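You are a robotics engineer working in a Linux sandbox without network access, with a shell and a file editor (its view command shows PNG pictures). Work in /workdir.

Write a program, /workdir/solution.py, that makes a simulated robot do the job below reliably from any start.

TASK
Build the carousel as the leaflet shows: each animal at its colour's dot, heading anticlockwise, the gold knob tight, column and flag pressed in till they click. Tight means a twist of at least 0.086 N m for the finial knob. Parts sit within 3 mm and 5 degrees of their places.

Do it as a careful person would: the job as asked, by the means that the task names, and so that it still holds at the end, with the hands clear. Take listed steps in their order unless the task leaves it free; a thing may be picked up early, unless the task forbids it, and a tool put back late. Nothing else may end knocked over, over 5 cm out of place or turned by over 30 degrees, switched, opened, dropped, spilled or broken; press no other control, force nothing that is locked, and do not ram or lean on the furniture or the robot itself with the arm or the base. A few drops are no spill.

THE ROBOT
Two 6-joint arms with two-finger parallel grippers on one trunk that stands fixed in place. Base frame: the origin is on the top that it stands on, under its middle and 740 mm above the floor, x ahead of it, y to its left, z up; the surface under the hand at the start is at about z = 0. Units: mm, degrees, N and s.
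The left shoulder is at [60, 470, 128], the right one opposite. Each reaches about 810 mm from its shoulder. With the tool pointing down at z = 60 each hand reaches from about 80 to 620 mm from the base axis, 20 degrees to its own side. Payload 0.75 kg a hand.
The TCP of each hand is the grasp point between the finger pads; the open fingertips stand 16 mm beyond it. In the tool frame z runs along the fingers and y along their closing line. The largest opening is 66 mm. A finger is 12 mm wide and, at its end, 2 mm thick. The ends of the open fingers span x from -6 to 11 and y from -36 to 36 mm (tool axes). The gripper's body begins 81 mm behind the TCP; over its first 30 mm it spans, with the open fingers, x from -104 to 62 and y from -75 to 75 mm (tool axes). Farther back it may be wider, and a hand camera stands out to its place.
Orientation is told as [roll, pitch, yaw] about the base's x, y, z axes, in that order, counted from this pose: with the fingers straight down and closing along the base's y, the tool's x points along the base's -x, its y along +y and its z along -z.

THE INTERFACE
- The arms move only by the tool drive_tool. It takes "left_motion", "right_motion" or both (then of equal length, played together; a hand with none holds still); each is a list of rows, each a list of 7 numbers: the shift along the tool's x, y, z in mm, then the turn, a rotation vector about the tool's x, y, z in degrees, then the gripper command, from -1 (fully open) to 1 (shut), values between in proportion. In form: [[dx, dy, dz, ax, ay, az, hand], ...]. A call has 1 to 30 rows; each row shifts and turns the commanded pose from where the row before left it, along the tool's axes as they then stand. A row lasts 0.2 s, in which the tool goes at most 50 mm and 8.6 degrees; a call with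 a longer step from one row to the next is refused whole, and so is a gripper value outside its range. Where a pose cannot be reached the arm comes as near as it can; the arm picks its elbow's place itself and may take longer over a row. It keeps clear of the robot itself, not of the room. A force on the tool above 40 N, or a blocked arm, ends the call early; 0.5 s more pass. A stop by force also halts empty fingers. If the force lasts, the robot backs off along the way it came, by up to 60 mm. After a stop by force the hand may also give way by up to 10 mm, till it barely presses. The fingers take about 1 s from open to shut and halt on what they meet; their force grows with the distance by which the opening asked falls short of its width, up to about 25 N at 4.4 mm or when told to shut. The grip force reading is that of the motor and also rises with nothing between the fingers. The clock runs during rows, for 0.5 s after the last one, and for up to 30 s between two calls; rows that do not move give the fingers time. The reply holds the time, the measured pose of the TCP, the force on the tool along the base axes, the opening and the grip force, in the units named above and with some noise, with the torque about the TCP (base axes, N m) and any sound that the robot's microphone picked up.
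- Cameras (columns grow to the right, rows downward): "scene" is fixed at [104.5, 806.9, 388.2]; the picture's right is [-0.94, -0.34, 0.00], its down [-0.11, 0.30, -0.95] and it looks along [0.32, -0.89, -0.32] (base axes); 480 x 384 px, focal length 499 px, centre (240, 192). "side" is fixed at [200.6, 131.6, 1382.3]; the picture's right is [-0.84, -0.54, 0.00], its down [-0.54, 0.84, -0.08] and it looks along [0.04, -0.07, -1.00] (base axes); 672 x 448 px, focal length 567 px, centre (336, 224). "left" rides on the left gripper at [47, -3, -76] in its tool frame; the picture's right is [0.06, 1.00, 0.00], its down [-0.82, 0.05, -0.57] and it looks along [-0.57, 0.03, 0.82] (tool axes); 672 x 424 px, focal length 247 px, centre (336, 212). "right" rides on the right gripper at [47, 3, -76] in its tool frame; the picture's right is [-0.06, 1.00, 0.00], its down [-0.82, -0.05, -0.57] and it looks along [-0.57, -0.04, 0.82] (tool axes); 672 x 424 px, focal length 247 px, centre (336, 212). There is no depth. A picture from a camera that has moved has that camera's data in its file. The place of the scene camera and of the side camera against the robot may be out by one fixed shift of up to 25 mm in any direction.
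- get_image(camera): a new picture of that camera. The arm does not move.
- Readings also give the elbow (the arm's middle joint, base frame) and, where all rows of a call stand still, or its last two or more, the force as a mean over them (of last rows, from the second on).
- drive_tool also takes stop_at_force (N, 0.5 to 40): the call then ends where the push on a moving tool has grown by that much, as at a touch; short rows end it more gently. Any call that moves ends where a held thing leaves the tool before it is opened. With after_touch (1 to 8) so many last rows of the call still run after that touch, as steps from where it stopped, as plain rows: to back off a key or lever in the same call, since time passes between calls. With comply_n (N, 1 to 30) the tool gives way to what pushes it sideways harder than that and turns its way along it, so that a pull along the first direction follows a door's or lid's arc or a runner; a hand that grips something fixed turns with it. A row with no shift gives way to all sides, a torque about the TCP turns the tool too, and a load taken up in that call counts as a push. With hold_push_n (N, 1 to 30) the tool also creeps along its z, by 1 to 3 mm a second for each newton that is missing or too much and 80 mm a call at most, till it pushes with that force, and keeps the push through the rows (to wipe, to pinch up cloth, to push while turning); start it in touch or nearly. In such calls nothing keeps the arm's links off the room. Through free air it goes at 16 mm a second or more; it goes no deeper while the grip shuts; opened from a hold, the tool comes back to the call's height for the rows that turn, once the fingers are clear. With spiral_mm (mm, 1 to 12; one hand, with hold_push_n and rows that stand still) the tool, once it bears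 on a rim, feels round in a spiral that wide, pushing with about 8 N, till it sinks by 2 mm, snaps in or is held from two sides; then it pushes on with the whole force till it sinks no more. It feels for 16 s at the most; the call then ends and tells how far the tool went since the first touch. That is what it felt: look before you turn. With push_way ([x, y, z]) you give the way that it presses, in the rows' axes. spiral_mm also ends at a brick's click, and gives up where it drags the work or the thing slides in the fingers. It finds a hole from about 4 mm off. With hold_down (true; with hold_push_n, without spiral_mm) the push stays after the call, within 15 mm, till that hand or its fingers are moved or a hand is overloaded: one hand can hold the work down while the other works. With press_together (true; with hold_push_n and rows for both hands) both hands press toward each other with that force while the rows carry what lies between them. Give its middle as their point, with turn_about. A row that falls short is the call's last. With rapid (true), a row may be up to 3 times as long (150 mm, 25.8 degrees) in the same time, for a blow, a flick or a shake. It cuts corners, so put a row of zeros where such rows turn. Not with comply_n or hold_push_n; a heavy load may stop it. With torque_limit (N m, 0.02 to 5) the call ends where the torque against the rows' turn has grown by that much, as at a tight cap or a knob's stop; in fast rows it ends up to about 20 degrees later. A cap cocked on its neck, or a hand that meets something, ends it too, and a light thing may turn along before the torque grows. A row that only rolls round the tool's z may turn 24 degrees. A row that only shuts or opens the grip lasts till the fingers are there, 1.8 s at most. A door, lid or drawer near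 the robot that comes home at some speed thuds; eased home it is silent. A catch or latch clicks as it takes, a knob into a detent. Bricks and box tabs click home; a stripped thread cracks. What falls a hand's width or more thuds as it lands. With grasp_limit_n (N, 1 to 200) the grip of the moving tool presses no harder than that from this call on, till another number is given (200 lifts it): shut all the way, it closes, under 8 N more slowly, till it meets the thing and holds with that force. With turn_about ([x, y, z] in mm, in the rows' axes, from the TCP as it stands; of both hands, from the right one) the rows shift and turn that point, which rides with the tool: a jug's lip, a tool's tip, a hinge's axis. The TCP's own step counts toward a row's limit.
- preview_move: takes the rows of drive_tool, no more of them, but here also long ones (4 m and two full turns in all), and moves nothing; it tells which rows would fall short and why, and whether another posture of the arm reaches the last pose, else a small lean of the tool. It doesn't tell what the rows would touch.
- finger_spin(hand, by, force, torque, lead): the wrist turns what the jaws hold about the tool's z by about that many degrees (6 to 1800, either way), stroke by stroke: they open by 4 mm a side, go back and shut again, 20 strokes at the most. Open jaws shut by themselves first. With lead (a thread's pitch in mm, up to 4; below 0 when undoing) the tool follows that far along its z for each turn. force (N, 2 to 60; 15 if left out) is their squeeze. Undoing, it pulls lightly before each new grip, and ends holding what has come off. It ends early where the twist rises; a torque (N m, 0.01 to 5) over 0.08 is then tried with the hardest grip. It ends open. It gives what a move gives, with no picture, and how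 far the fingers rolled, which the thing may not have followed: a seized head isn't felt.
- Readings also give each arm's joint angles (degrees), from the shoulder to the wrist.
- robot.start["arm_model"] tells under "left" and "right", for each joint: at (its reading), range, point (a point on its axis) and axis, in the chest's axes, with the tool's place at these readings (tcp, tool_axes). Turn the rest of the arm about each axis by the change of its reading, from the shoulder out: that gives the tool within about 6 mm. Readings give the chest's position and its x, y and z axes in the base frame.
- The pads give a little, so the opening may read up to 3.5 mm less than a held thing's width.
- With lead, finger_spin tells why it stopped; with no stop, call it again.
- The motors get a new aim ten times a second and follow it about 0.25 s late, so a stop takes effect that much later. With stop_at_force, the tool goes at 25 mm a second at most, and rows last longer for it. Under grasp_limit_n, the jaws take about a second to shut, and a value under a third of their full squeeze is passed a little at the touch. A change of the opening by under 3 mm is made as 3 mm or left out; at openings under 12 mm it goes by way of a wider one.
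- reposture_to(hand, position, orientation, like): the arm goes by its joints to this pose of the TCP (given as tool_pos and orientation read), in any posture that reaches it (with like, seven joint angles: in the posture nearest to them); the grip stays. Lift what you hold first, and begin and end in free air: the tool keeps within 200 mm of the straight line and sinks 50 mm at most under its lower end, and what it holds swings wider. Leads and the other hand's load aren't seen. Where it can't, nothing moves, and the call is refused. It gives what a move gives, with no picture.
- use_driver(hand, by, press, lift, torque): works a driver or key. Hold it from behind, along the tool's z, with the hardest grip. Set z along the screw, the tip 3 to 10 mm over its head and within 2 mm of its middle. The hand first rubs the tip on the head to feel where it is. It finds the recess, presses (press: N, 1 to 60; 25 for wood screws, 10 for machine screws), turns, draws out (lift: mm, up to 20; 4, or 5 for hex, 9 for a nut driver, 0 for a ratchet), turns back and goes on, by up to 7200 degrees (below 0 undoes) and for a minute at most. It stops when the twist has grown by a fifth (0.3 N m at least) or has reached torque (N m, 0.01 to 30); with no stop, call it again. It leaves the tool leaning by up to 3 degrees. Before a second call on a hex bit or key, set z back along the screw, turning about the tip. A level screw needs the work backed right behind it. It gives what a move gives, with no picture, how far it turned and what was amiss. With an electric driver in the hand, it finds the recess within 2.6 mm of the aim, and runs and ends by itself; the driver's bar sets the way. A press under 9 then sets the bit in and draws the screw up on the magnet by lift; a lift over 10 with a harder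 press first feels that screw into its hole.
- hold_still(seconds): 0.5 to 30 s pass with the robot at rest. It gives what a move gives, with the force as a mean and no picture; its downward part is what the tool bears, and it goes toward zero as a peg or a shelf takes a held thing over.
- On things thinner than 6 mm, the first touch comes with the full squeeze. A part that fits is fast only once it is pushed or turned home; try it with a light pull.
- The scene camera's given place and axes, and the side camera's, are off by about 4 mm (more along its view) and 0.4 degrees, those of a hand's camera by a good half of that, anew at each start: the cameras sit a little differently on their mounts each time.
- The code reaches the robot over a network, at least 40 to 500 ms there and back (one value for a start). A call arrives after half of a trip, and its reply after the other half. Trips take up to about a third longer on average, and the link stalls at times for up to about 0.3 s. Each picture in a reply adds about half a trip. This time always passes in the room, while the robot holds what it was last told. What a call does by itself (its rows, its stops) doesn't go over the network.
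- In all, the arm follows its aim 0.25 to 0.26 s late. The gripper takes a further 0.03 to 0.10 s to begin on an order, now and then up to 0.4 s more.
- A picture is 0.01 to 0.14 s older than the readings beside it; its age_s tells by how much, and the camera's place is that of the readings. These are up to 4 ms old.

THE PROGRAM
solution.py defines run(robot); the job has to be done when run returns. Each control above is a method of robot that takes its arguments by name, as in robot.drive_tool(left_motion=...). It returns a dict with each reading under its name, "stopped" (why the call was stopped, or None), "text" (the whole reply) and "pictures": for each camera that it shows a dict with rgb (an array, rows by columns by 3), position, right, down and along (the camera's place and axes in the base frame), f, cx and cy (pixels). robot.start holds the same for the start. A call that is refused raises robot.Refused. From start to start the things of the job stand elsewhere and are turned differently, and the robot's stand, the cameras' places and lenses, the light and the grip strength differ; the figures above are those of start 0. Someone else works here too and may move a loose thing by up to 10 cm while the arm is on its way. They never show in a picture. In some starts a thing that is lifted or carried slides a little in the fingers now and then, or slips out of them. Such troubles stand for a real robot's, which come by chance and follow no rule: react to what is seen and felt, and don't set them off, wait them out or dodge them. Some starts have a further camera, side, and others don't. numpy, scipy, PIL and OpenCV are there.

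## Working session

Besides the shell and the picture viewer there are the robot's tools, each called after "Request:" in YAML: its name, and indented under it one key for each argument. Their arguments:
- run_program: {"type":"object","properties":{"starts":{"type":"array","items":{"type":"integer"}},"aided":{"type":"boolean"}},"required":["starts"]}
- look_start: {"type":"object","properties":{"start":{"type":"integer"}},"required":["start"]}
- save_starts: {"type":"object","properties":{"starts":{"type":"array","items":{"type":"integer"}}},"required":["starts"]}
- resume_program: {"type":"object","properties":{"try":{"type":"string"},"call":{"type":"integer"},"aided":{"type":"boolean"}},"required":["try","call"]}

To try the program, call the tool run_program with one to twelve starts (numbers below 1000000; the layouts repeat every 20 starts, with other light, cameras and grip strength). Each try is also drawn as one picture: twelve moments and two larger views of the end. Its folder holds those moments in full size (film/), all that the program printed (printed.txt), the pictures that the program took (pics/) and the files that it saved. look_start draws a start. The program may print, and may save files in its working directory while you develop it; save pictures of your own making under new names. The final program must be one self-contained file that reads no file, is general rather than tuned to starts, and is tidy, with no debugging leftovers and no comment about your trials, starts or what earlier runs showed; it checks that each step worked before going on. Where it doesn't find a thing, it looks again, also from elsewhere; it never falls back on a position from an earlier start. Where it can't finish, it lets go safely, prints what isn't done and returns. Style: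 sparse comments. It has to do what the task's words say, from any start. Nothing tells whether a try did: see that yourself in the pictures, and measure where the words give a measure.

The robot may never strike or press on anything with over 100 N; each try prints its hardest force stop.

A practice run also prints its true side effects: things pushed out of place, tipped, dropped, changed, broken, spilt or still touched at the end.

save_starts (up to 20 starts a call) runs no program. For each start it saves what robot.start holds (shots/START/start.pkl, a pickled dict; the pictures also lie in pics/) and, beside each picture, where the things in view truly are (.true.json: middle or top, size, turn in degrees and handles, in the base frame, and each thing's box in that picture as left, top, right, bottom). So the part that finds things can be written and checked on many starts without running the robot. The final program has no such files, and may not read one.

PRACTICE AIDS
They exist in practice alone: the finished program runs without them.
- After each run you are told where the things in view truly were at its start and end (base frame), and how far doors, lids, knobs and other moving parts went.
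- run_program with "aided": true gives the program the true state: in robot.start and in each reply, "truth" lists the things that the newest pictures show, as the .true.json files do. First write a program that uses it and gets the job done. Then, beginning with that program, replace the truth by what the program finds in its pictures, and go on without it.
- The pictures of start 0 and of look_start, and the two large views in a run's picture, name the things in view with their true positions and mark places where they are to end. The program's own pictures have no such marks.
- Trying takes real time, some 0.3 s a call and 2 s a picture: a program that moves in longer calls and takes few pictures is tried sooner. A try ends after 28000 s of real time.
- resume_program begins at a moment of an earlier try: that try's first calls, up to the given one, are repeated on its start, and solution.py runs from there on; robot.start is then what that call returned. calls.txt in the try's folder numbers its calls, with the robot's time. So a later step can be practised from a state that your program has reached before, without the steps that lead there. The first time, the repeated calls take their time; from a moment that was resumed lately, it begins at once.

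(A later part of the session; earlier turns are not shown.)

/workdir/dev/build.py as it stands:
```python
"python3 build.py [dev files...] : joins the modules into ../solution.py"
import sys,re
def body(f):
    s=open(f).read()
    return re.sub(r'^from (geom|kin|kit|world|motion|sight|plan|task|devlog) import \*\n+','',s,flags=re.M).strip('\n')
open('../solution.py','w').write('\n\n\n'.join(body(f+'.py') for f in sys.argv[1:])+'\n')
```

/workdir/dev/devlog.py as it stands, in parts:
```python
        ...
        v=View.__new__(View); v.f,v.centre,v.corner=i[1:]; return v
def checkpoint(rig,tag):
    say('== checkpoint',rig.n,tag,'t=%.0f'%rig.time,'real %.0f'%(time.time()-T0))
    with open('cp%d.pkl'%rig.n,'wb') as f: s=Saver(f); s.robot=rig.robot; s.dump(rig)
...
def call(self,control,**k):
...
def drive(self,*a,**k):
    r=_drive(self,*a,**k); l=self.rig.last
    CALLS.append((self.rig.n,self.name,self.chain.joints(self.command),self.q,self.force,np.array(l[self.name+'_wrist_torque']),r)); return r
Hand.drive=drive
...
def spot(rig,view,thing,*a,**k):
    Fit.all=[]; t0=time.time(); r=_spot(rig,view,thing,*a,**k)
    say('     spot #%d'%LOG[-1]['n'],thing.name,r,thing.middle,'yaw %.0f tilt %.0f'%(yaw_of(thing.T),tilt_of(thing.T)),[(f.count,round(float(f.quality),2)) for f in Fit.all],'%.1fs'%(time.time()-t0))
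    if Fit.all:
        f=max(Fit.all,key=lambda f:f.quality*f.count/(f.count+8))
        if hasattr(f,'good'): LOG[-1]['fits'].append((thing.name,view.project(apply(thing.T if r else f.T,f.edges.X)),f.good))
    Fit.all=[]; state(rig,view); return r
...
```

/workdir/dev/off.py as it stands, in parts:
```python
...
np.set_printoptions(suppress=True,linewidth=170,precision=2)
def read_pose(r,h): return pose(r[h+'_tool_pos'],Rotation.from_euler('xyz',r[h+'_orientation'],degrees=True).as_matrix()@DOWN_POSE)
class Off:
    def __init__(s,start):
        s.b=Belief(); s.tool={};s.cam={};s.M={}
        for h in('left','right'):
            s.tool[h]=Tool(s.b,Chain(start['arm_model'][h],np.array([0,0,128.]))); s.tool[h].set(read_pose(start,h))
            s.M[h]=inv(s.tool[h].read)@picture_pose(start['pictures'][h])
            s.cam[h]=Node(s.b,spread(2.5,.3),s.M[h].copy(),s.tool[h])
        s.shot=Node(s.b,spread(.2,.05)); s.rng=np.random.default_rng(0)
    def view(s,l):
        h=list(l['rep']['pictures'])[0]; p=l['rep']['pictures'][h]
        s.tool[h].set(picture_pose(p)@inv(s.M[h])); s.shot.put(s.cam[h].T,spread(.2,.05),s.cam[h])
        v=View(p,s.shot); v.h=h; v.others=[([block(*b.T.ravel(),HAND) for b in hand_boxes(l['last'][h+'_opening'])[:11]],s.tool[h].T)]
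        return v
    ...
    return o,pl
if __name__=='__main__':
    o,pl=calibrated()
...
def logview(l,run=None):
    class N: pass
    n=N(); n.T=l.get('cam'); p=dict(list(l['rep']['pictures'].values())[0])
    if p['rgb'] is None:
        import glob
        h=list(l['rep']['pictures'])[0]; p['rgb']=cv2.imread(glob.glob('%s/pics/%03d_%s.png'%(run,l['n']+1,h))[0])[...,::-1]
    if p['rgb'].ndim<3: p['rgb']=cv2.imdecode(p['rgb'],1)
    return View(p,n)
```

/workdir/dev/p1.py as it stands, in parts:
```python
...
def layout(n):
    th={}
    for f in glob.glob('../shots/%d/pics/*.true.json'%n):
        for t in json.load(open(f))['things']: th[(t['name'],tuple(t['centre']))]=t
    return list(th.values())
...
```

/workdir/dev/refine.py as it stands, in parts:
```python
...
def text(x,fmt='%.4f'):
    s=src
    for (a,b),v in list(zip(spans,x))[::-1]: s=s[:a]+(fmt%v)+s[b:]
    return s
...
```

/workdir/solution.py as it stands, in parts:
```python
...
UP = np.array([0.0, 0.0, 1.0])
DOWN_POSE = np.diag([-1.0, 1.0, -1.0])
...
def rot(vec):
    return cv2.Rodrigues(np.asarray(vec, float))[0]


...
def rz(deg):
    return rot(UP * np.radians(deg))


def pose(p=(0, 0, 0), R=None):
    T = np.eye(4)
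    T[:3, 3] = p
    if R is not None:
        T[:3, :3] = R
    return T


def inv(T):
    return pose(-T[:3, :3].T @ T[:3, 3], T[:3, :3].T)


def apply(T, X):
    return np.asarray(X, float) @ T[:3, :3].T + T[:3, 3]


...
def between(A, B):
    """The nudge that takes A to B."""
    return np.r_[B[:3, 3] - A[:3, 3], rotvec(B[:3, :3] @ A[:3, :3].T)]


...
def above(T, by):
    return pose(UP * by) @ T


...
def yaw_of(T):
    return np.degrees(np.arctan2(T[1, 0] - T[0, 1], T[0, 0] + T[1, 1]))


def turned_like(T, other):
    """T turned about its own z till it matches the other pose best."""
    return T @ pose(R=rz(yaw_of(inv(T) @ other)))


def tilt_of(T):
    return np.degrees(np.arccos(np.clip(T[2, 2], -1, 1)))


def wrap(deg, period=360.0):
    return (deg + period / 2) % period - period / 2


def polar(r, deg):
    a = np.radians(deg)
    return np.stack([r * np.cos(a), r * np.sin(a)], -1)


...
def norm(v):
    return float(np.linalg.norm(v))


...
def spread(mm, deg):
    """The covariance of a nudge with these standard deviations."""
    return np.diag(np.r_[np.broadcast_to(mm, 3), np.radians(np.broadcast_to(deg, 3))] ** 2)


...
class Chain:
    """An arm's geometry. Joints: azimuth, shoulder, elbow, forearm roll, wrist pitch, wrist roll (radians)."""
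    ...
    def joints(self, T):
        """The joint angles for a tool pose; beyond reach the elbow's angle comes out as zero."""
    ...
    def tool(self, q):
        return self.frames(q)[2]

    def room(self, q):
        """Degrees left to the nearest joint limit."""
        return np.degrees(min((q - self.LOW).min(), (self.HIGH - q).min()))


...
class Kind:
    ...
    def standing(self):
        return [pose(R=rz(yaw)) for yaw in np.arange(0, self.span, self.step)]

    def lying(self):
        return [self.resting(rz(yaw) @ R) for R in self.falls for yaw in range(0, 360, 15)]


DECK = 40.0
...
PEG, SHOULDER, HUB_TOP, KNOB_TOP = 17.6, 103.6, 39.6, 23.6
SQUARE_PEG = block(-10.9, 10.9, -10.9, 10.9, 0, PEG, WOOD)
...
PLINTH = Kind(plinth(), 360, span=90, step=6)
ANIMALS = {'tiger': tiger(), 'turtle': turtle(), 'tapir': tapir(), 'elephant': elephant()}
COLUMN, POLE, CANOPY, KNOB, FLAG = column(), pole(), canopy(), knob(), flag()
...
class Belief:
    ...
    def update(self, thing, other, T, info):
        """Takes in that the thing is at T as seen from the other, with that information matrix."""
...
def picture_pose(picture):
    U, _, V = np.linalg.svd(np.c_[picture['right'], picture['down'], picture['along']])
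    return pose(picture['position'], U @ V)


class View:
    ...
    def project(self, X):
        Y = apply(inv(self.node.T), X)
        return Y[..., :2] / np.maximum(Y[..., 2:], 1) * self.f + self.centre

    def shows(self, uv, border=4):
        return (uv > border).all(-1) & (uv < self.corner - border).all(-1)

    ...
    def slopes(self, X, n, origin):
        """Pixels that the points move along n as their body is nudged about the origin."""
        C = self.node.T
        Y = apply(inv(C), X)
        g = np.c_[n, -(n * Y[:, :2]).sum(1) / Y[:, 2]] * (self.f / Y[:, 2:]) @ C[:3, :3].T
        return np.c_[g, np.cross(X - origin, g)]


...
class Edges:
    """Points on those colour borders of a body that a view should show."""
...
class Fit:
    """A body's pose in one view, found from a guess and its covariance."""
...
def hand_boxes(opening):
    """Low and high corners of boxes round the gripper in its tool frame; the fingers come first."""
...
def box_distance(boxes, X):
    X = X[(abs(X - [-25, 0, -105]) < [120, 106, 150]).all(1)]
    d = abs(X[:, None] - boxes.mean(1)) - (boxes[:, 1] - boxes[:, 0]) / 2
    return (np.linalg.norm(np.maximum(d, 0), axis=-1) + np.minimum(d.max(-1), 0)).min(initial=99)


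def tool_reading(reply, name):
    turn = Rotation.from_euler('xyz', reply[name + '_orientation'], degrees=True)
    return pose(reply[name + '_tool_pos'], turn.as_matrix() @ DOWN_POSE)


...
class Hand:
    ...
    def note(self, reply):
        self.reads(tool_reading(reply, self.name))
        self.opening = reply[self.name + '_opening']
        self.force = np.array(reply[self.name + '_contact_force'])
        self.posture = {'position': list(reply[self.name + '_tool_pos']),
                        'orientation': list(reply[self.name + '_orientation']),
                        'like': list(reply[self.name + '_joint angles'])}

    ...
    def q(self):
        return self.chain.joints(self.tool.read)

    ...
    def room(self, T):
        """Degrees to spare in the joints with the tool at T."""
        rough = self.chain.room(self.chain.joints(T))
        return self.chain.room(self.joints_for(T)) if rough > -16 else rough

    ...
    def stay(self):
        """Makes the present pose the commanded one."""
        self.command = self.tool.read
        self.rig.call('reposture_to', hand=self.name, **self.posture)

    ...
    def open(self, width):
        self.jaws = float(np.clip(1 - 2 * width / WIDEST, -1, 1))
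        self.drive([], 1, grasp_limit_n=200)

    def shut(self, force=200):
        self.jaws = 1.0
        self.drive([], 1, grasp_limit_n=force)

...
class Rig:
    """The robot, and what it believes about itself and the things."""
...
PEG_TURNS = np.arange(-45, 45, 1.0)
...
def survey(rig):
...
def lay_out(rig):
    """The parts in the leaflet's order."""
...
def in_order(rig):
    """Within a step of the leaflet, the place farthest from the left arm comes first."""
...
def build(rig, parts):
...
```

Request:
run_program:
  starts: [0,1,2,3]
  aided: true

```text
start 0: the program crashed; ended at 94 s after 34 calls; force stops 0; side effects: none; picture: runs/014_start0/film.png
truly, at the start (base frame, mm): carousel plinth middle [298.0, 32.0, 20.0], turned 169.0 degrees; wooden elephant middle [254.0, 356.0, 37.0], turned -92.0 degrees; wooden tiger middle [249.0, 250.0, 37.0], turned -92.0 degrees; wooden turtle middle [319.0, 355.0, 33.0], turned -92.0 degrees; wooden tapir middle [314.0, 244.0, 36.0], turned -92.0 degrees; striped pole middle [405.0, 383.0, 63.0], turned 178.0 degrees; striped pole middle [403.0, 327.0, 63.0], turned 178.0 degrees; striped pole middle [400.0, 271.0, 63.0], turned 178.0 degrees; striped pole middle [398.0, 215.0, 63.0], turned 178.0 degrees; carousel canopy middle [354.0, -298.0, 24.0], turned -177.0 degrees; centre column middle [251.0, -185.0, 82.0], turned -97.0 degrees; finial knob middle [223.0, -262.0, 16.0], turned 173.0 degrees; pennant flag middle [224.0, -347.0, 28.0], turned -97.0 degrees; carousel parts tray middle [332.0, 302.0, 13.0], turned -92.0 degrees; carousel parts tray middle [323.0, -274.0, 10.0], turned -97.0 degrees; carousel leaflet middle [595.0, 15.0, 133.0], turned -91.0 degrees
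truly, at the end (base frame, mm): carousel plinth middle [298.0, 32.0, 20.0], turned 169.0 degrees; wooden elephant middle [254.0, 356.0, 37.0], turned -92.0 degrees; wooden tiger middle [249.0, 250.0, 37.0], turned -92.0 degrees; wooden turtle middle [319.0, 355.0, 33.0], turned -92.0 degrees; wooden tapir middle [314.0, 244.0, 36.0], turned -92.0 degrees; striped pole middle [405.0, 383.0, 63.0], turned 178.0 degrees; striped pole middle [403.0, 327.0, 63.0], turned 178.0 degrees; striped pole middle [400.0, 271.0, 63.0], turned 178.0 degrees; striped pole middle [398.0, 215.0, 63.0], turned 178.0 degrees; carousel canopy middle [354.0, -298.0, 24.0], turned -177.0 degrees; centre column middle [251.0, -185.0, 82.0], turned -97.0 degrees; finial knob middle [223.0, -262.0, 16.0], turned 173.0 degrees; pennant flag middle [224.0, -347.0, 28.0], turned -97.0 degrees; carousel parts tray middle [323.0, -274.0, 10.0], turned -97.0 degrees; carousel parts tray middle [332.0, 302.0, 13.0], turned -92.0 degrees
Traceback (most recent call last):
  File "solution.py", line 2010, in run
    try: work(robot)
         ~~~~^^^^^^^
  File "solution.py", line 2016, in work
    build(rig,parts)
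    ~~~~~^^^^^^^^^^^
  File "solution.py", line 1906, in build
    advance(rig, part)
    ~~~~~~~^^^^^^^^^^^
  File "solution.py", line 1889, in advance
    hand, grip, goal, final = Planner(rig, part).next_move(None if held else part.T, seats)
                              ~~~~~~~~~~~~~~~~~~~~~~~~~~~~^^^^^^^^^^^^^^^^^^^^^^^^^^^^^^^^^
  File "solution.py", line 1442, in next_move
    rests = self.rests(start is None or tilt_of(start) > 45)
  File "solution.py", line 1428, in rests
    shapes = [pose(R=rz(yaw)) for yaw in range(0, 360, 30)] * kind.stands + kind.lying()[::2] * lying
                                                                            ~~~~~~~~~~~~~~~~~~^~~~~~~
TypeError: can't multiply sequence by non-int of type 'numpy.bool'

start 1: the program crashed; ended at 84 s after 34 calls; force stops 0; side effects: none; picture: runs/014_start1/film.png
truly, at the start (base frame, mm): carousel plinth middle [322.0, 47.0, 20.0], turned -22.0 degrees; wooden elephant middle [242.0, 361.0, 37.0], turned -90.0 degrees; wooden tiger middle [242.0, 255.0, 37.0], turned -90.0 degrees; wooden turtle middle [307.0, 362.0, 33.0], turned -90.0 degrees; wooden tapir middle [307.0, 251.0, 36.0], turned -90.0 degrees; striped pole middle [392.0, 394.0, 63.0], turned 180.0 degrees; striped pole middle [392.0, 338.0, 63.0], turned 180.0 degrees; striped pole middle [392.0, 282.0, 63.0], turned 180.0 degrees; striped pole middle [392.0, 226.0, 63.0], turned 180.0 degrees; carousel canopy middle [347.0, -281.0, 24.0], turned -177.0 degrees; centre column middle [244.0, -167.0, 82.0], turned -97.0 degrees; finial knob middle [216.0, -245.0, 16.0], turned 173.0 degrees; pennant flag middle [216.0, -329.0, 28.0], turned -97.0 degrees; carousel parts tray middle [322.0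, 310.0, 13.0], turned -90.0 degrees; carousel parts tray middle [316.0, -257.0, 10.0], turned -97.0 degrees; carousel leaflet middle [588.0, 42.0, 133.0], turned -93.0 degrees
truly, at the end (base frame, mm): carousel plinth middle [322.0, 47.0, 20.0], turned -22.0 degrees; wooden elephant middle [242.0, 361.0, 37.0], turned -90.0 degrees; wooden tiger middle [242.0, 255.0, 37.0], turned -90.0 degrees; wooden turtle middle [307.0, 362.0, 33.0], turned -90.0 degrees; wooden tapir middle [307.0, 251.0, 36.0], turned -90.0 degrees; striped pole middle [392.0, 394.0, 63.0], turned 180.0 degrees; striped pole middle [392.0, 338.0, 63.0], turned 180.0 degrees; striped pole middle [392.0, 282.0, 63.0], turned 180.0 degrees; striped pole middle [392.0, 226.0, 63.0], turned 180.0 degrees; carousel canopy middle [347.0, -281.0, 24.0], turned -177.0 degrees; centre column middle [244.0, -167.0, 82.0], turned -97.0 degrees; finial knob middle [216.0, -245.0, 16.0], turned 173.0 degrees; pennant flag middle [216.0, -329.0, 28.0], turned -97.0 degrees; carousel parts tray middle [316.0, -257.0, 10.0], turned -97.0 degrees; carousel parts tray middle [322.0, 310.0, 13.0], turned -90.0 degrees
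Traceback (most recent call last):
  File "solution.py", line 2010, in run
    try: work(robot)
         ~~~~^^^^^^^
  File "solution.py", line 2016, in work
    build(rig,parts)
    ~~~~~^^^^^^^^^^^
  File "solution.py", line 1906, in build
    advance(rig, part)
    ~~~~~~~^^^^^^^^^^^
  File "solution.py", line 1889, in advance
    hand, grip, goal, final = Planner(rig, part).next_move(None if held else part.T, seats)
                              ~~~~~~~~~~~~~~~~~~~~~~~~~~~~^^^^^^^^^^^^^^^^^^^^^^^^^^^^^^^^^
  File "solution.py", line 1442, in next_move
    rests = self.rests(start is None or tilt_of(start) > 45)
  File "solution.py", line 1428, in rests
    shapes = [pose(R=rz(yaw)) for yaw in range(0, 360, 30)] * kind.stands + kind.lying()[::2] * lying
                                                                            ~~~~~~~~~~~~~~~~~~^~~~~~~
TypeError: can't multiply sequence by non-int of type 'numpy.bool'

start 2: the program crashed; ended at 94 s after 34 calls; force stops 0; side effects: none; picture: runs/014_start2/film.png
truly, at the start (base frame, mm): carousel plinth middle [363.0, 27.0, 20.0], turned -28.0 degrees; wooden elephant middle [242.0, 361.0, 37.0], turned -90.0 degrees; wooden tiger middle [242.0, 255.0, 37.0], turned -90.0 degrees; wooden turtle middle [307.0, 362.0, 33.0], turned -90.0 degrees; wooden tapir middle [307.0, 251.0, 36.0], turned -90.0 degrees; striped pole middle [392.0, 394.0, 63.0], turned 180.0 degrees; striped pole middle [392.0, 338.0, 63.0], turned 180.0 degrees; striped pole middle [392.0, 282.0, 63.0], turned 180.0 degrees; striped pole middle [392.0, 226.0, 63.0], turned 180.0 degrees; carousel canopy middle [353.0, -288.0, 24.0], turned -176.0 degrees; centre column middle [249.0, -176.0, 82.0], turned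 -96.0 degrees; finial knob middle [222.0, -253.0, 16.0], turned 174.0 degrees; pennant flag middle [223.0, -338.0, 28.0], turned -96.0 degrees; carousel parts tray middle [322.0, 310.0, 13.0], turned -90.0 degrees; carousel parts tray middle [322.0, -264.0, 10.0], turned -96.0 degrees; carousel leaflet middle [597.0, 30.0, 133.0], turned -90.0 degrees
truly, at the end (base frame, mm): carousel plinth middle [363.0, 27.0, 20.0], turned -28.0 degrees; wooden elephant middle [242.0, 361.0, 37.0], turned -90.0 degrees; wooden tiger middle [242.0, 255.0, 37.0], turned -90.0 degrees; wooden turtle middle [307.0, 362.0, 33.0], turned -90.0 degrees; wooden tapir middle [307.0, 251.0, 36.0], turned -90.0 degrees; striped pole middle [392.0, 394.0, 63.0], turned 180.0 degrees; striped pole middle [392.0, 338.0, 63.0], turned 180.0 degrees; striped pole middle [392.0, 282.0, 63.0], turned 180.0 degrees; striped pole middle [392.0, 226.0, 63.0], turned 180.0 degrees; carousel canopy middle [353.0, -288.0, 24.0], turned -176.0 degrees; centre column middle [249.0, -176.0, 82.0], turned -96.0 degrees; finial knob middle [222.0, -253.0, 16.0], turned 174.0 degrees; pennant flag middle [223.0, -338.0, 28.0], turned -96.0 degrees; carousel parts tray middle [322.0, -264.0, 10.0], turned -96.0 degrees; carousel parts tray middle [322.0, 310.0, 13.0], turned -90.0 degrees
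Traceback (most recent call last):
  File "solution.py", line 2010, in run
    try: work(robot)
         ~~~~^^^^^^^
  File "solution.py", line 2016, in work
    build(rig,parts)
    ~~~~~^^^^^^^^^^^
  File "solution.py", line 1906, in build
    advance(rig, part)
    ~~~~~~~^^^^^^^^^^^
  File "solution.py", line 1889, in advance
    hand, grip, goal, final = Planner(rig, part).next_move(None if held else part.T, seats)
                              ~~~~~~~~~~~~~~~~~~~~~~~~~~~~^^^^^^^^^^^^^^^^^^^^^^^^^^^^^^^^^
  File "solution.py", line 1442, in next_move
    rests = self.rests(start is None or tilt_of(start) > 45)
  File "solution.py", line 1428, in rests
    shapes = [pose(R=rz(yaw)) for yaw in range(0, 360, 30)] * kind.stands + kind.lying()[::2] * lying
                                                                            ~~~~~~~~~~~~~~~~~~^~~~~~~
TypeError: can't multiply sequence by non-int of type 'numpy.bool'

start 3: the program crashed; ended at 85 s after 34 calls; force stops 0; side effects: none; picture: runs/014_start3/film.png
truly, at the start (base frame, mm): carousel plinth middle [346.0, 40.0, 20.0], turned 75.0 degrees; wooden elephant middle [242.0, 361.0, 37.0], turned -90.0 degrees; wooden tiger middle [242.0, 255.0, 37.0], turned -90.0 degrees; wooden turtle middle [307.0, 363.0, 33.0], turned -90.0 degrees; wooden tapir middle [307.0, 251.0, 36.0], turned -90.0 degrees; striped pole middle [392.0, 394.0, 63.0], turned -180.0 degrees; striped pole middle [392.0, 338.0, 63.0], turned -180.0 degrees; striped pole middle [392.0, 282.0, 63.0], turned -180.0 degrees; striped pole middle [392.0, 226.0, 63.0], turned -180.0 degrees; carousel canopy middle [353.0, -273.0, 24.0], turned -165.0 degrees; centre column middle [230.0, -183.0, 82.0],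 turned -85.0 degrees; finial knob middle [218.0, -264.0, 16.0], turned -175.0 degrees; pennant flag middle [235.0, -347.0, 28.0], turned -85.0 degrees; carousel parts tray middle [318.0, -256.0, 10.0], turned -85.0 degrees; carousel parts tray middle [322.0, 310.0, 13.0], turned -90.0 degrees; carousel leaflet middle [589.0, 70.0, 133.0], turned -89.0 degrees
truly, at the end (base frame, mm): carousel plinth middle [346.0, 40.0, 20.0], turned 75.0 degrees; wooden elephant middle [242.0, 361.0, 37.0], turned -90.0 degrees; wooden tiger middle [242.0, 255.0, 37.0], turned -90.0 degrees; wooden turtle middle [307.0, 363.0, 33.0], turned -90.0 degrees; wooden tapir middle [307.0, 251.0, 36.0], turned -90.0 degrees; striped pole middle [392.0, 394.0, 63.0], turned -180.0 degrees; striped pole middle [392.0, 338.0, 63.0], turned -180.0 degrees; striped pole middle [392.0, 282.0, 63.0], turned -180.0 degrees; striped pole middle [392.0, 226.0, 63.0], turned -180.0 degrees; carousel canopy middle [353.0, -273.0, 24.0], turned -165.0 degrees; centre column middle [230.0, -183.0, 82.0], turned -85.0 degrees; finial knob middle [218.0, -264.0, 16.0], turned -175.0 degrees; pennant flag middle [235.0, -347.0, 28.0], turned -85.0 degrees; carousel parts tray middle [318.0, -256.0, 10.0], turned -85.0 degrees; carousel parts tray middle [322.0, 310.0, 13.0], turned -90.0 degrees
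Traceback (most recent call last):
  File "solution.py", line 2010, in run
    try: work(robot)
         ~~~~^^^^^^^
  File "solution.py", line 2016, in work
    build(rig,parts)
    ~~~~~^^^^^^^^^^^
  File "solution.py", line 1906, in build
    advance(rig, part)
    ~~~~~~~^^^^^^^^^^^
  File "solution.py", line 1889, in advance
    hand, grip, goal, final = Planner(rig, part).next_move(None if held else part.T, seats)
                              ~~~~~~~~~~~~~~~~~~~~~~~~~~~~^^^^^^^^^^^^^^^^^^^^^^^^^^^^^^^^^
  File "solution.py", line 1442, in next_move
    rests = self.rests(start is None or tilt_of(start) > 45)
  File "solution.py", line 1428, in rests
    shapes = [pose(R=rz(yaw)) for yaw in range(0, 360, 30)] * kind.stands + kind.lying()[::2] * lying
                                                                            ~~~~~~~~~~~~~~~~~~^~~~~~~
TypeError: can't multiply sequence by non-int of type 'numpy.bool'
```

```bash
cd /workdir/dev; export OMP_NUM_THREADS=1 OPENBLAS_NUM_THREADS=1
sed -i 's/    shapes = \[pose(R=rz(yaw)) for yaw in range(0, 360, 30)\] \* kind.stands + kind.lying()\[::2\] \* lying/    shapes = [pose(R=rz(yaw)) for yaw in range(0, 360, 30) if kind.stands] + (kind.lying()[::2] if lying else [])/' plan.py
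python3 - <<'E'
s=open('off.py').read()
s=s.replace("""        h=list(l['rep']['pictures'])[0]; p['rgb']=cv2.imread(glob.glob('%s/pics/%03d_%s.png'%(run,l['n']+1,h))[0])[...,::-1]""",
"""        import json
        h=list(l['rep']['pictures'])[0]
        fs=[f for f in sorted(glob.glob('%s/pics/*_%s.json'%(run,h))) for j in [json.load(open(f))] if np.allclose(j['position'],p['position'],atol=.06) and abs(j['age_s']-p['age_s'])<.0006]
        p['rgb']=cv2.imread(fs[0][:-4]+'png')[...,::-1]""")
open('off.py','w').write(s)
import pickle
S=pickle.load(open('../shots/3/start.pkl','rb')); print(S.keys()); print({k:(v if k!='rgb' else v.shape) for k,v in S['pictures']['left'].items()})
E
cat > mock.py <<'E'
"python3 mock.py layout[,layout] [seed] [drop rate] : runs ../solution.py on a fake robot with mocked picture fits"
import sys,os,pickle,json,glob,time,traceback,numpy as np
os.makedirs('/tmp/mock',exist_ok=True)
SRC=open(os.environ.get('SOL','/workdir/solution.py')).read()
def go(layout,seed,rate):
    d='/tmp/mock/%d_%d'%(layout,seed); os.makedirs(d,exist_ok=True); os.chdir(d)
    import types; M=types.ModuleType('sol'); sys.modules['sol']=M; G=M.__dict__
    exec(compile(SRC,'solution.py','exec'),G); globals().update({k:v for k,v in G.items() if k not in('go','time','__name__','os','sys')})
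    rng=np.random.default_rng(seed+100*layout); note=lambda *a:(G['say'] if 'say' in G else print)('MOCK',*a)
    if 'checkpoint' in G: G['checkpoint']=lambda rig,tag:G['say']('== checkpoint',rig.n,tag,'t=%.0f'%rig.time); G['finish']=lambda:0
    tr={}
    for f in glob.glob('/workdir/shots/%d/pics/*.true.json'%layout):
        for t in json.load(open(f))['things']: tr[t['name']+('' if 'tray' not in t['name'] else str(t['centre'][1]>0))]=t
    P=lambda t:pose([*t['centre'][:2],0],rz(t['yaw']))
    L,R=P(tr['carousel parts trayTrue']),P(tr['carousel parts trayFalse'])
    class B:
        def __init__(s,name,kind,T): s.name,s.kind,s.T,s.seat=name,kind,T,None
    W=[B('plinth',PLINTH,P(tr['carousel plinth']))]+[B(n,ANIMALS[n],L@pose([*p,4])) for n,p in dict(elephant=(-53,-80),tiger=(53,-80),turtle=(-53,-15),tapir=(57,-15)).items()]
    W+=[B('pole',POLE,L@pose([x,70,4])) for x in(-84,-28,28,84)]+[B('canopy',CANOPY,R@pose([20,34,4],rz(10))),B('column',COLUMN,R@pose([-80,-82,4])),B('knob',KNOB,R@pose([0,-100,4])),B('flag',FLAG,R@pose([75,-90,4]))]
    sh=DECK-PEG+SHOULDER
    def seats(b):
        k=b.kind
        if k is POLE: return [pose([*polar(75,90*i+45),22]) for i in range(4)]
        if b.name in ANIMALS: i=list(ANIMALS).index(b.name); return [pose([*polar(55,90*i),22],rz(90*i+90))]
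        return [pose(UP*{'column':DECK-PEG,'canopy':sh,'knob':sh+HUB_TOP,'flag':sh+HUB_TOP+KNOB_TOP-FLAG.depth}[b.name])]
    class Robot:
        class Refused(Exception): pass
        def __init__(s):
            s.start=pickle.load(open('/workdir/shots/%d/start.pkl'%layout,'rb')); s.t=0; s.a={}; s.knocks={}; s.n=0; s.cpu=time.process_time()
            s.start['truth']=[tr['carousel plinth']]
            for h in('left','right'):
                T=tool_reading(s.start,h); c=Chain(s.start['arm_model'][h],np.array([0,0,128.]))
                s.a[h]=types.SimpleNamespace(T=T,cmd=T,c=c,q=c.joints(T),open=66.,held=None,F=np.zeros(3),M=inv(T)@picture_pose(s.start['pictures'][h]))
        def reply(s,text='',stopped=None):
            s.t+=min(30,time.process_time()-s.cpu)+.8; s.cpu=time.process_time(); s.n+=1
            r=dict(time=s.t,text=text,stopped=stopped,pictures={})
            for h,a in s.a.items():
                r.update({h+'_tool_pos':list(a.T[:3,3]),h+'_orientation':list(Rotation.from_matrix(a.T[:3,:3]@DOWN_POSE).as_euler('xyz',degrees=True)),h+'_opening':a.open,h+'_contact_force':list(a.F),h+'_wrist_torque':[0,0,0],h+'_joint angles':[0]*7})
            return r
        def get_image(s,camera):
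            a=s.a[camera]; C=a.T@a.M; r=s.reply()
            return dict(text='',stopped=None,pictures={camera:dict(s.start['pictures'][camera],position=C[:3,3],right=C[:3,0],down=C[:3,1],along=C[:3,2])})
        def reposture_to(s,hand,**k): s.a[hand].cmd=s.a[hand].T; return s.reply()
        def hold_still(s,seconds): return s.reply()
        def finger_spin(s,hand,by,force,torque,lead):
            a=s.a[hand]; b=a.held or s.last; a.held=None; s.last=b; home=(W[0].T@seats(b)[0])[2,3]
            dz=min(b.T[2,3]-home,by/360*2); b.T=above(b.T,-dz); a.T=a.cmd=above(a.T,-dz); a.q=a.c.joints(a.T); a.open=38; s.t+=by/40
            b.tight=b.T[2,3]-home<.01
            return s.reply('the twist rose' if b.tight else 'no stop')
        def fall(s,b,at):
            for i in range(200):
                ways=b.kind.lying()+b.kind.standing()[:3]*b.kind.stands
                T=pose([*(at[:2]+rng.normal(size=2)*(20+i)),0])@ways[rng.integers(len(ways))]
                X=apply(T,b.kind.cloud)
                if 100<T[0,3]<420 and min(cKDTree(apply(o.T,o.kind.cloud)[:,:2]).query(X[:,:2])[0].min() for o in W if o is not b)>4 and norm(T[:2,3]-W[0].T[:2,3])>90: break
            b.T=T; note('fell',b.name,T[:3,3],'tilt %.0f'%tilt_of(T))
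        def drive_tool(s,left_motion=None,right_motion=None,**o):
            h='left' if left_motion else 'right'; a=s.a[h]; text=''; rows=left_motion or right_motion
            assert 0<len(rows)<=30
            for row in rows:
                assert norm(row[:3])<=50 and norm(row[3:6])<=8.6 and abs(row[6])<=1,row
                s.t+=.2; a.cmd=a.cmd@pose(row[:3],rot(np.radians(row[3:6]))); q=a.c.joints(a.cmd)
                if a.c.room(q)<-9 or q[2]==0: note('OUT OF REACH',h,np.degrees(q))
                band=np.radians([.12,.8,.42,.1,.25,.2]); q=np.clip(a.q,q-band,q+band); T=a.c.tool(q); a.F=np.zeros(3); b=a.held
                if b:
                    X=T@a.rel; low=-apply(X,b.kind.hull)[:,2].min(); S=min([W[0].T@x for x in seats(b)],key=lambda S:norm(S[:2,3]-X[:2,3]))
                    off=norm(S[:2,3]-X[:2,3]); yaw=abs(wrap(yaw_of(inv(S)@X),{'column':90,'flag':1}.get(b.name,b.kind.period or 1)))
                    if off<25 and X[2,3]>S[2,3]-15:
                        b.inside=X[2,3]<S[2,3]+b.kind.depth and(getattr(b,'inside',0) or off<1.1 and yaw<3)
                        low=S[2,3]-X[2,3]+(b.kind.depth if not b.inside else 8 if b.name=='knob' and not getattr(b,'tight',0) else 0)
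                    if low>0: a.F[2]=2.3*low; T=above(T,low)
                    if b.name in('column','flag') and getattr(b,'inside',0) and a.F[2]>15 and not getattr(b,'snap',0): b.snap=1; text+='heard: snap\n'
                    b.T=T@a.rel
                a.q,a.T=q,T
                if b and len(rows)>12 and T[2,3]>120 and rng.random()<rate/25:
                    a.held=None; a.open=0; a.cmd=a.T; s.fall(b,T[:3,3]); return s.reply('the held thing left the tool; the commanded pose is now the measured one','left')
                want=33*(1-row[6])
                if b and want>a.open+1:
                    a.held=None
                    if getattr(b,'inside',0): b.T=turned_like(pose(b.T[:3,3]),b.T); b.seat=S
                    elif low<-6 or tilt_of(b.T)>8 and tilt_of(b.T)<80: note('LET GO',b.name,low,tilt_of(b.T)); s.fall(b,b.T[:3,3])
                if not a.held:
                    for c in W[1:] if want<a.open-1 else ():
                        X=apply(inv(T)@c.T,c.kind.cloud); X=X[(abs(X[:,0])<8)&(X[:,2]<16)&(X[:,2]>-15)&(abs(X[:,1])<a.open/2+2)]
                        if len(X) and np.ptp(X[:,1])>want: a.held,a.rel,want=c,inv(T)@c.T,np.ptp(X[:,1])-1.5; c.seat=None; break
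                    a.open=want
                for c in W:
                    if c is not a.held:
                        g=box_distance(hand_boxes(a.open),apply(inv(T)@c.T,c.kind.cloud)) if norm(c.T[:3,3]-T[:3,3])<330 else 9
                        if g<-.7 and (c.name,s.n) not in s.knocks: s.knocks[c.name,s.n]=g; note('KNOCK',h,c.name,round(g,1),'call',s.n)
            return s.reply(text)
    robot=Robot()
    def vinit(s,p,node):
        s.f,s.centre,s.corner,s.node,s.covered=p['f'],np.array([p['cx'],p['cy']])-.5,np.array([671,423]),node,None; s.true=picture_pose(p)
    View.__init__=vinit; View.cover=lambda s,b:0
    def body(pieces): return [b for b in W if any(pieces[-1] is p for p in b.kind.pieces+b.kind.holder)]
    def finit(s,view,pieces,guess,doubt,others,rng):
        s.T,s.quality=guess,0.; e=Edges(view,pieces,guess,others); s.count=len(e); Fit.last=s
        if s.count<12: return
        fix=view.node.T@inv(view.true); opts=[]
        for b in body(pieces):
            T=fix@b.T; p=90 if b.kind is PLINTH or pieces[0] is SQUARE_PEG else b.kind.period
            for X in [T@pose(R=rz(y)) for y in range(0,360,p)] if p else [turned_like(T,guess)]:
                d=between(guess,X); opts.append((d@np.linalg.solve(doubt+spread(1.5,1.5),d),X))
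        chi,T=min(opts,key=lambda o:o[0]); s.edges=e; s.good=np.ones(len(e),bool); s.quality=.2
        if chi>30: return
        J=view.slopes(apply(guess,e.X),e.n,guess[:3,3]); info=J.T@J/(.09*(2+s.count/40))
        s.T=s.seen=T; s.quality=.85; s.info=np.linalg.solve(np.eye(6)+info@Fit.FLOOR,info)
    Fit.__init__=finit
    def scan(view,pieces,rests,centre,reach,keep):
        out=[]
        for b in body(pieces):
            T=view.node.T@inv(view.true)@b.T
            if (abs(T[:2,3]-centre[:2])<reach).all() and view.shows(view.project(apply(T,b.kind.middle))) and any(abs(tilt_of(r)-tilt_of(T))<20 and abs(T[2,3]-centre[2]-r[2,3])<15 for r in rests): out.append(T)
        return out
    def orient(rig,view,p): p.local=p.local@pose(R=rz(90*round(yaw_of(inv(p.T)@W[0].T)/90)))
    G.update(scan=scan,orient=orient,miscount=lambda *a:0,peg_marks=lambda rig,view,c,T:np.cos(np.radians(4*(PEG_TURNS-yaw_of(inv(T)@W[10].T)))))
    t0=time.time()
    try: G['run'](robot)
    except Exception: traceback.print_exc(limit=-3)
    out=open('out.txt').read().splitlines() if 'say' in G else []
    print('layout',layout,'seed',seed,'t=%.0f calls %d cpu %.0f'%(robot.t,robot.n,time.time()-t0),'seated',sum(b.seat is not None or getattr(b,'tight',0) for b in W),'knocks',len(robot.knocks),flush=True)
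    for l in [l for l in out if l.startswith(('TROUBLE','MOCK','CRASH'))][:int(os.environ.get('N',8))]: print('    ',l[:150],flush=True)
for l in sys.argv[1].split(','): go(int(l),int(sys.argv[2]) if len(sys.argv)>2 else 0,float(sys.argv[3]) if len(sys.argv)>3 else 0)
E
cat > xm.py <<'E'
from devlog import *
def screw(rig, hand, part):
    for i in range(8):
        r=rig.call('finger_spin',hand=hand.name,by=360,force=20,torque=0.13,lead=2.0)
        if 'twist' in r['text']: break
    hand.stay(); hand.shut()
def run(robot):
    rig=Rig(robot); lay_out(rig); survey(rig); checkpoint(rig,'survey'); build(rig,in_order(rig))
E
python3 build.py geom kin kit world motion sight plan task devlog xm; time python3 mock.py 0
```

```text
dict_keys(['stopped', 'text', 'time', 'left_tool_pos', 'left_orientation', 'left_contact_force', 'left_wrist_torque', 'left_opening', 'left_grip_force', 'left_joint angles', 'left_elbow', 'right_tool_pos', 'right_orientation', 'right_contact_force', 'right_wrist_torque', 'right_opening', 'right_grip_force', 'right_joint angles', 'right_elbow', 'chest position', 'chest axes', 'pictures', 'arm_model'])
{'position': array([260.6, 172.1, 335.9]), 'right': array([-0.0603,  0.9982,  0.0088]), 'down': array([0.8213, 0.0446, 0.5688]), 'along': array([ 0.5673,  0.0415, -0.8225]), 'f': 247.1, 'cx': 336.0, 'cy': 212.0, 'age_s': 0.027, 'rgb': (424, 672, 3)}
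layout 0 seed 0 t=912 calls 599 cpu 38 seated 6 knocks 0
     TROUBLE the pole does not go home
     TROUBLE the pole does not go home
     TROUBLE the pole does not go home
     TROUBLE the pole does not go home
     TROUBLE the pole does not go home
     TROUBLE the pole does not go home
     TROUBLE the pole does not go home
     TROUBLE the pole does not go home
real	0m38.788s
user	0m37.214s
sys	0m1.039s
```

```bash
cd /tmp/mock/0_0; grep -n "TROUBLE\|checkpoint\|plan" out.txt | head -60 | cut -c1-140; awk '/hover pole/{c++} c==1' out.txt | head -50 | cut -c1-160
```

```text
79:== checkpoint 34 survey t=78
80:plan column right fetch True [298.   32.   22.4] lean 15 t=78
96:plan column right held True [297.99  32.    22.4 ] lean 15 t=94
117:plan column right held True [297.99  32.    22.4 ] lean 15 t=110
141:== checkpoint 62 hover column t=130
180:== checkpoint 80 in column t=149
203:== checkpoint 91 done column t=161
204:plan turtle left fetch True [286.91 -23.01  22.  ] lean 40 t=161
222:plan turtle left held True [286.93 -23.01  22.  ] lean 40 t=188
247:== checkpoint 114 hover turtle t=216
284:== checkpoint 131 in turtle t=235
305:== checkpoint 140 done turtle t=243
306:plan tapir left fetch True [351.68  21.1   22.02] lean 30 t=243
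324:plan tapir left held True [351.7   21.08  22.01] lean 30 t=269
348:== checkpoint 162 hover tapir t=292
385:== checkpoint 179 in tapir t=311
407:== checkpoint 188 done tapir t=320
408:plan tiger left fetch True [243.65  42.39  21.98] lean 25 t=320
426:plan tiger left held True [243.65  42.39  21.98] lean 25 t=348
449:== checkpoint 209 hover tiger t=367
486:== checkpoint 226 in tiger t=386
508:== checkpoint 236 done tiger t=395
509:plan elephant left fetch True [308.36  85.95  21.99] lean 25 t=395
526:plan elephant left held True [308.36  85.96  21.99] lean 25 t=420
549:== checkpoint 256 hover elephant t=438
586:== checkpoint 273 in elephant t=457
607:== checkpoint 282 done elephant t=465
608:plan pole left fetch True [339.75 -30.19  22.02] lean 20 t=465
626:plan pole left held True [339.75 -30.2   22.02] lean 20 t=492
649:== checkpoint 303 hover pole t=511
692:== checkpoint 323 in pole t=533
716:== checkpoint 333 done pole t=543
717:plan pole left fetch True [235.52  -9.86  21.99] lean 20 t=543
734:plan pole left held True [235.53  -9.86  21.99] lean 20 t=565
757:== checkpoint 353 hover pole t=582
794:== checkpoint 370 in pole t=601
807:TROUBLE the pole does not go home
808:plan pole left held True [235.64  -9.87  21.99] lean 20 t=608
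832:== checkpoint 385 hover pole t=625
869:== checkpoint 402 in pole t=644
882:TROUBLE the pole does not go home
883:plan pole left held True [235.67  -9.9   21.99] lean 20 t=651
907:== checkpoint 417 hover pole t=669
944:== checkpoint 434 in pole t=687
957:TROUBLE the pole does not go home
958:plan pole left held True [235.68  -9.91  21.99] lean 20 t=694
982:== checkpoint 449 hover pole t=712
1019:== checkpoint 466 in pole t=731
1032:TROUBLE the pole does not go home
1033:plan pole left held True [235.68  -9.91  21.99] lean 20 t=738
1057:== checkpoint 481 hover pole t=755
1094:== checkpoint 498 in pole t=774
1107:TROUBLE the pole does not go home
1108:plan pole left held True [235.68  -9.92  22.  ] lean 20 t=781
1132:== checkpoint 513 hover pole t=799
1169:== checkpoint 530 in pole t=818
1182:TROUBLE the pole does not go home
1183:plan pole left held True [235.69  -9.92  22.  ] lean 20 t=825
1207:== checkpoint 545 hover pole t=843
1244:== checkpoint 562 in pole t=861
== checkpoint 303 hover pole t=511
   .   8.6 r  0.0 t  0.1 F 0.0
   #304 ['']
   .   7.5 r -0.0 t  0.1 F 0.0
   #305 ['']
   .   6.4 r -0.0 t  0.1 F 0.0
   #306 ['']
   .   5.3 r -0.0 t  0.1 F 0.0
   #307 ['']
   .   4.2 r -0.0 t  0.1 F 0.0
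   #308 ['']
   .   3.1 r -0.0 t  0.1 F 0.0
   #309 ['']
   .   2.0 r -0.1 t  0.1 F 0.0
   #310 ['']
   .   1.0 r -0.1 t  0.1 F 0.0
   #311 ['']
   .  -0.1 r -0.1 t  0.1 F 0.0
   #312 ['']
   .  -1.2 r -0.1 t  0.1 F 0.0
   #313 ['']
   .  -2.3 r -0.1 t  0.1 F 0.0
   #314 ['']
   .  -3.3 r -0.1 t  0.1 F 0.0
   #315 ['']
   .  -4.4 r -0.1 t  0.1 F 0.0
   .  -4.4 r  0.1 t  0.1 F 0.0
   #316 ['']
   .  -6.1 r  0.1 t  0.1 F 0.0
   #317 ['']
   .  -7.8 r  0.0 t  0.1 F 0.0
   #318 ['']
   .  -9.5 r  0.0 t  0.1 F 0.0
   #319 ['']
   . -11.1 r -0.0 t  0.1 F 0.0
   #320 ['']
   . -12.8 r -0.0 t  0.1 F 0.0
   #321 ['']
   . -14.5 r -0.1 t  0.1 F 0.0
   #322 ['']
   . -16.1 r -0.1 t  0.1 F 0.0
   #323 ['']
   . -17.7 r -0.1 t  0.1 F 0.0
== checkpoint 323 in pole t=533
   p   0.3 [0.   0.11] [0.5  0.24 0.09] [0. 0. 0.]
   #324 ['']
   p  -0.0 [ 0.09 -0.08] [0.46 0.21 0.09] [0.   0.   0.04]
   #325 ['']
   P  -0.0 [0.   0.   8.43]
   #326 ['']
```

```bash
cd /tmp/mock/0_0; sed -n 740,757p out.txt | cut -c1-160;  sed -n 790,807p out.txt | cut -c1-160
```

```text
   vantage 7 (-30, 18, 205, 14, array([34., 34.]))
   #348 ['']
   #349 ['']
     see #349 r plinth True 115 0.85 [ 0.03  0.01 -0.  ] [-0. -0.  0.] chi 0
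     see #349 r pole True 124 0.85 [-0.02  0.    0.01] [-0.01 -0.   -0.  ] chi 0
   #350 ['']
     see #350 l plinth True 83 0.85 [ 0.02 -0.   -0.  ] [ 0.    0.   -0.01] chi 0
     see #350 l pole True 168 0.85 [0. 0. 0.] [ 0.  0. -0.] chi 0
   misfit [-0.09 -0.02 33.01] [-0.01 -0.   -0.  ]
   #351 ['']
   #352 ['']
     see #352 r plinth True 115 0.85 [ 0. -0. -0.] [ 0.  0. -0.] chi 0
     see #352 r pole True 127 0.85 [-0.01 -0.   -0.  ] [-0. -0. -0.] chi 0
   #353 ['']
     see #353 l plinth True 85 0.85 [ 0.01 -0.   -0.  ] [ 0.  0. -0.] chi 0
     see #353 l pole True 178 0.85 [0. 0. 0.] [ 0.  0. -0.] chi 0
   misfit [-0.07 -0.03 26.75] [-0. -0.  0.]
== checkpoint 353 hover pole t=582
   #369 ['']
   . -15.5 r -0.1 t -0.0 F 0.0
   #370 ['']
   . -17.7 r -0.1 t -0.0 F 0.0
== checkpoint 370 in pole t=601
   p   0.3 [-0.07  0.13] [ 0.    0.01 -0.02] [0. 0. 0.]
   #371 ['']
   P   0.0 [0.   0.   8.02]
   #372 ['']
   #373 ['']
     see #373 r plinth True 108 0.85 [ 0.   -0.02 -0.  ] [ 0.  0. -0.] chi 0
     see #373 r pole True 114 0.85 [-0.06 -0.01 -0.  ] [-0.03  0.02  0.  ] chi 0
   #374 ['']
     see #374 l plinth True 53 0.85 [ 0.05 -0.01 -0.  ] [-0.    0.   -0.02] chi 0
     see #374 l pole True 174 0.85 [0.02 0.03 0.  ] [ 0.02 -0.01 -0.  ] chi 0
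   misfit [-1.17  3.14  0.01] [0.77 0.27 0.  ]
   #375 ['']
TROUBLE the pole does not go home
```

```bash
cd /workdir/dev; export OMP_NUM_THREADS=1 OPENBLAS_NUM_THREADS=1
python3 - <<'E'
s=open('mock.py').read()
s=s.replace("if low>0: a.F[2]=2.3*low; T=above(T,low)","if low>0: a.F[2]=2.3*low; T=above(T,low); q=a.c.joints(T)\n                    if getattr(b,'inside',0) and off>.4: T=pose(np.r_[S[:2,3]-X[:2,3],0]*(1-.4/off))@T; q=a.c.joints(T)")
s=s.replace("return s.reply(text)","return s.reply(text.strip() or 'time')").replace("def reply(s,text=''","def reply(s,text='time'").replace("return dict(text='',","return dict(text='time',")
open('mock.py','w').write(s)
E
(python3 mock.py 0,1,2,3,4,5,6,7,8,9 > /tmp/ma.txt 2>&1 &  python3 mock.py 10,11,12,13,14,15,16,17,18,19 > /tmp/mb.txt 2>&1; wait) ; cat /tmp/ma.txt /tmp/mb.txt | uniq -c
```

```text
Still running in the background as job /tmp/bash_jobs.1000/11a177d3d177 (pid 5382).
```

```bash
cat /tmp/ma.txt /tmp/mb.txt | uniq -c
```

```text
      1 layout 0 seed 0 t=1031 calls 627 cpu 72 seated 12 knocks 2
      1      MOCK KNOCK left knob -5.2 call 579
      1      MOCK KNOCK left knob -5.2 call 582
      1 layout 1 seed 0 t=1213 calls 704 cpu 73 seated 11 knocks 34
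      1      MOCK KNOCK left knob -5.3 call 572
      1      MOCK KNOCK left knob -5.3 call 575
      1      MOCK KNOCK right flag -2.2 call 587
      1      MOCK KNOCK right flag -4.5 call 588
      1      MOCK KNOCK right flag -2.2 call 590
      1      MOCK KNOCK right flag -2.8 call 591
      1      TROUBLE the flag is not between the fingers
      1      MOCK KNOCK right flag -2.2 call 603
      1 layout 2 seed 0 t=990 calls 613 cpu 64 seated 12 knocks 2
      1      MOCK KNOCK left knob -5.3 call 565
      1      MOCK KNOCK left knob -5.3 call 568
      1 layout 3 seed 0 t=1007 calls 623 cpu 67 seated 12 knocks 2
      1      MOCK KNOCK left knob -5.3 call 575
      1      MOCK KNOCK left knob -5.3 call 578
      1 layout 4 seed 0 t=1040 calls 628 cpu 86 seated 12 knocks 2
      1      MOCK KNOCK left knob -5.3 call 580
      1      MOCK KNOCK left knob -5.3 call 583
      1 layout 5 seed 0 t=1034 calls 629 cpu 82 seated 12 knocks 2
      1      MOCK KNOCK left knob -5.3 call 581
      1      MOCK KNOCK left knob -5.3 call 584
      1 layout 6 seed 0 t=1044 calls 629 cpu 83 seated 12 knocks 2
      1      MOCK KNOCK left knob -5.3 call 581
      1      MOCK KNOCK left knob -5.3 call 584
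      1 layout 7 seed 0 t=1049 calls 633 cpu 87 seated 12 knocks 2
      1      MOCK KNOCK left knob -5.3 call 585
      1      MOCK KNOCK left knob -5.3 call 588
      1 layout 8 seed 0 t=1212 calls 709 cpu 78 seated 11 knocks 34
      1      MOCK KNOCK left knob -5.4 call 577
      1      MOCK KNOCK left knob -5.4 call 580
      1      MOCK KNOCK right flag -2.1 call 592
      1      MOCK KNOCK right flag -4.5 call 593
      1      MOCK KNOCK right flag -2.1 call 595
      1      MOCK KNOCK right flag -2.8 call 596
      1      TROUBLE the flag is not between the fingers
      1      MOCK KNOCK right flag -2.2 call 608
      1 layout 10 seed 0 t=976 calls 606 cpu 42 seated 12 knocks 2
      1      MOCK KNOCK right knob -5.1 call 556
      1      MOCK KNOCK right knob -5.1 call 559
      1 layout 11 seed 0 t=1037 calls 624 cpu 68 seated 12 knocks 2
      1      TROUBLE the left arm finds no way out
      1      MOCK KNOCK left knob -5.3 call 578
      1      MOCK KNOCK left knob -5.3 call 580
      1 layout 12 seed 0 t=979 calls 609 cpu 41 seated 12 knocks 2
      1      MOCK KNOCK right knob -5.2 call 560
      1      MOCK KNOCK right knob -5.2 call 563
      1 layout 13 seed 0 t=1161 calls 686 cpu 47 seated 11 knocks 42
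      1      MOCK KNOCK right knob -5.1 call 555
      1      MOCK KNOCK right knob -5.1 call 558
      1      MOCK KNOCK right flag -1.2 call 567
      1      MOCK KNOCK right flag -2.8 call 569
      1      MOCK KNOCK right flag -4.9 call 570
      1      MOCK KNOCK right flag -3.4 call 572
      1      MOCK KNOCK right flag -3.0 call 573
      1      TROUBLE the flag is not between the fingers
      1 layout 14 seed 0 t=1197 calls 704 cpu 70 seated 11 knocks 34
      1      MOCK KNOCK left knob -5.3 call 572
      1      MOCK KNOCK left knob -5.3 call 575
      1      MOCK KNOCK right flag -2.2 call 587
      1      MOCK KNOCK right flag -4.5 call 588
      1      MOCK KNOCK right flag -2.2 call 590
      1      MOCK KNOCK right flag -2.8 call 591
      1      TROUBLE the flag is not between the fingers
      1      MOCK KNOCK right flag -2.2 call 603
      1 layout 15 seed 0 t=952 calls 601 cpu 46 seated 12 knocks 2
      1      MOCK KNOCK right knob -5.5 call 552
      1      MOCK KNOCK right knob -5.5 call 555
      1 layout 16 seed 0 t=973 calls 613 cpu 54 seated 12 knocks 2
      1      MOCK KNOCK right knob -5.5 call 564
      1      MOCK KNOCK right knob -5.5 call 567
      1 layout 17 seed 0 t=1047 calls 623 cpu 127 seated 12 knocks 3
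      1      MOCK KNOCK right column -1.0 call 162
      1      MOCK KNOCK right knob -5.5 call 574
      1      MOCK KNOCK right knob -5.5 call 577
      1 layout 18 seed 0 t=1005 calls 615 cpu 83 seated 12 knocks 2
      1      MOCK KNOCK left knob -5.3 call 567
      1      MOCK KNOCK left knob -5.3 call 570
      1 layout 19 seed 0 t=976 calls 610 cpu 60 seated 12 knocks 2
      1      MOCK KNOCK right knob -5.3 call 561
      1      MOCK KNOCK right knob -5.3 call 564
```

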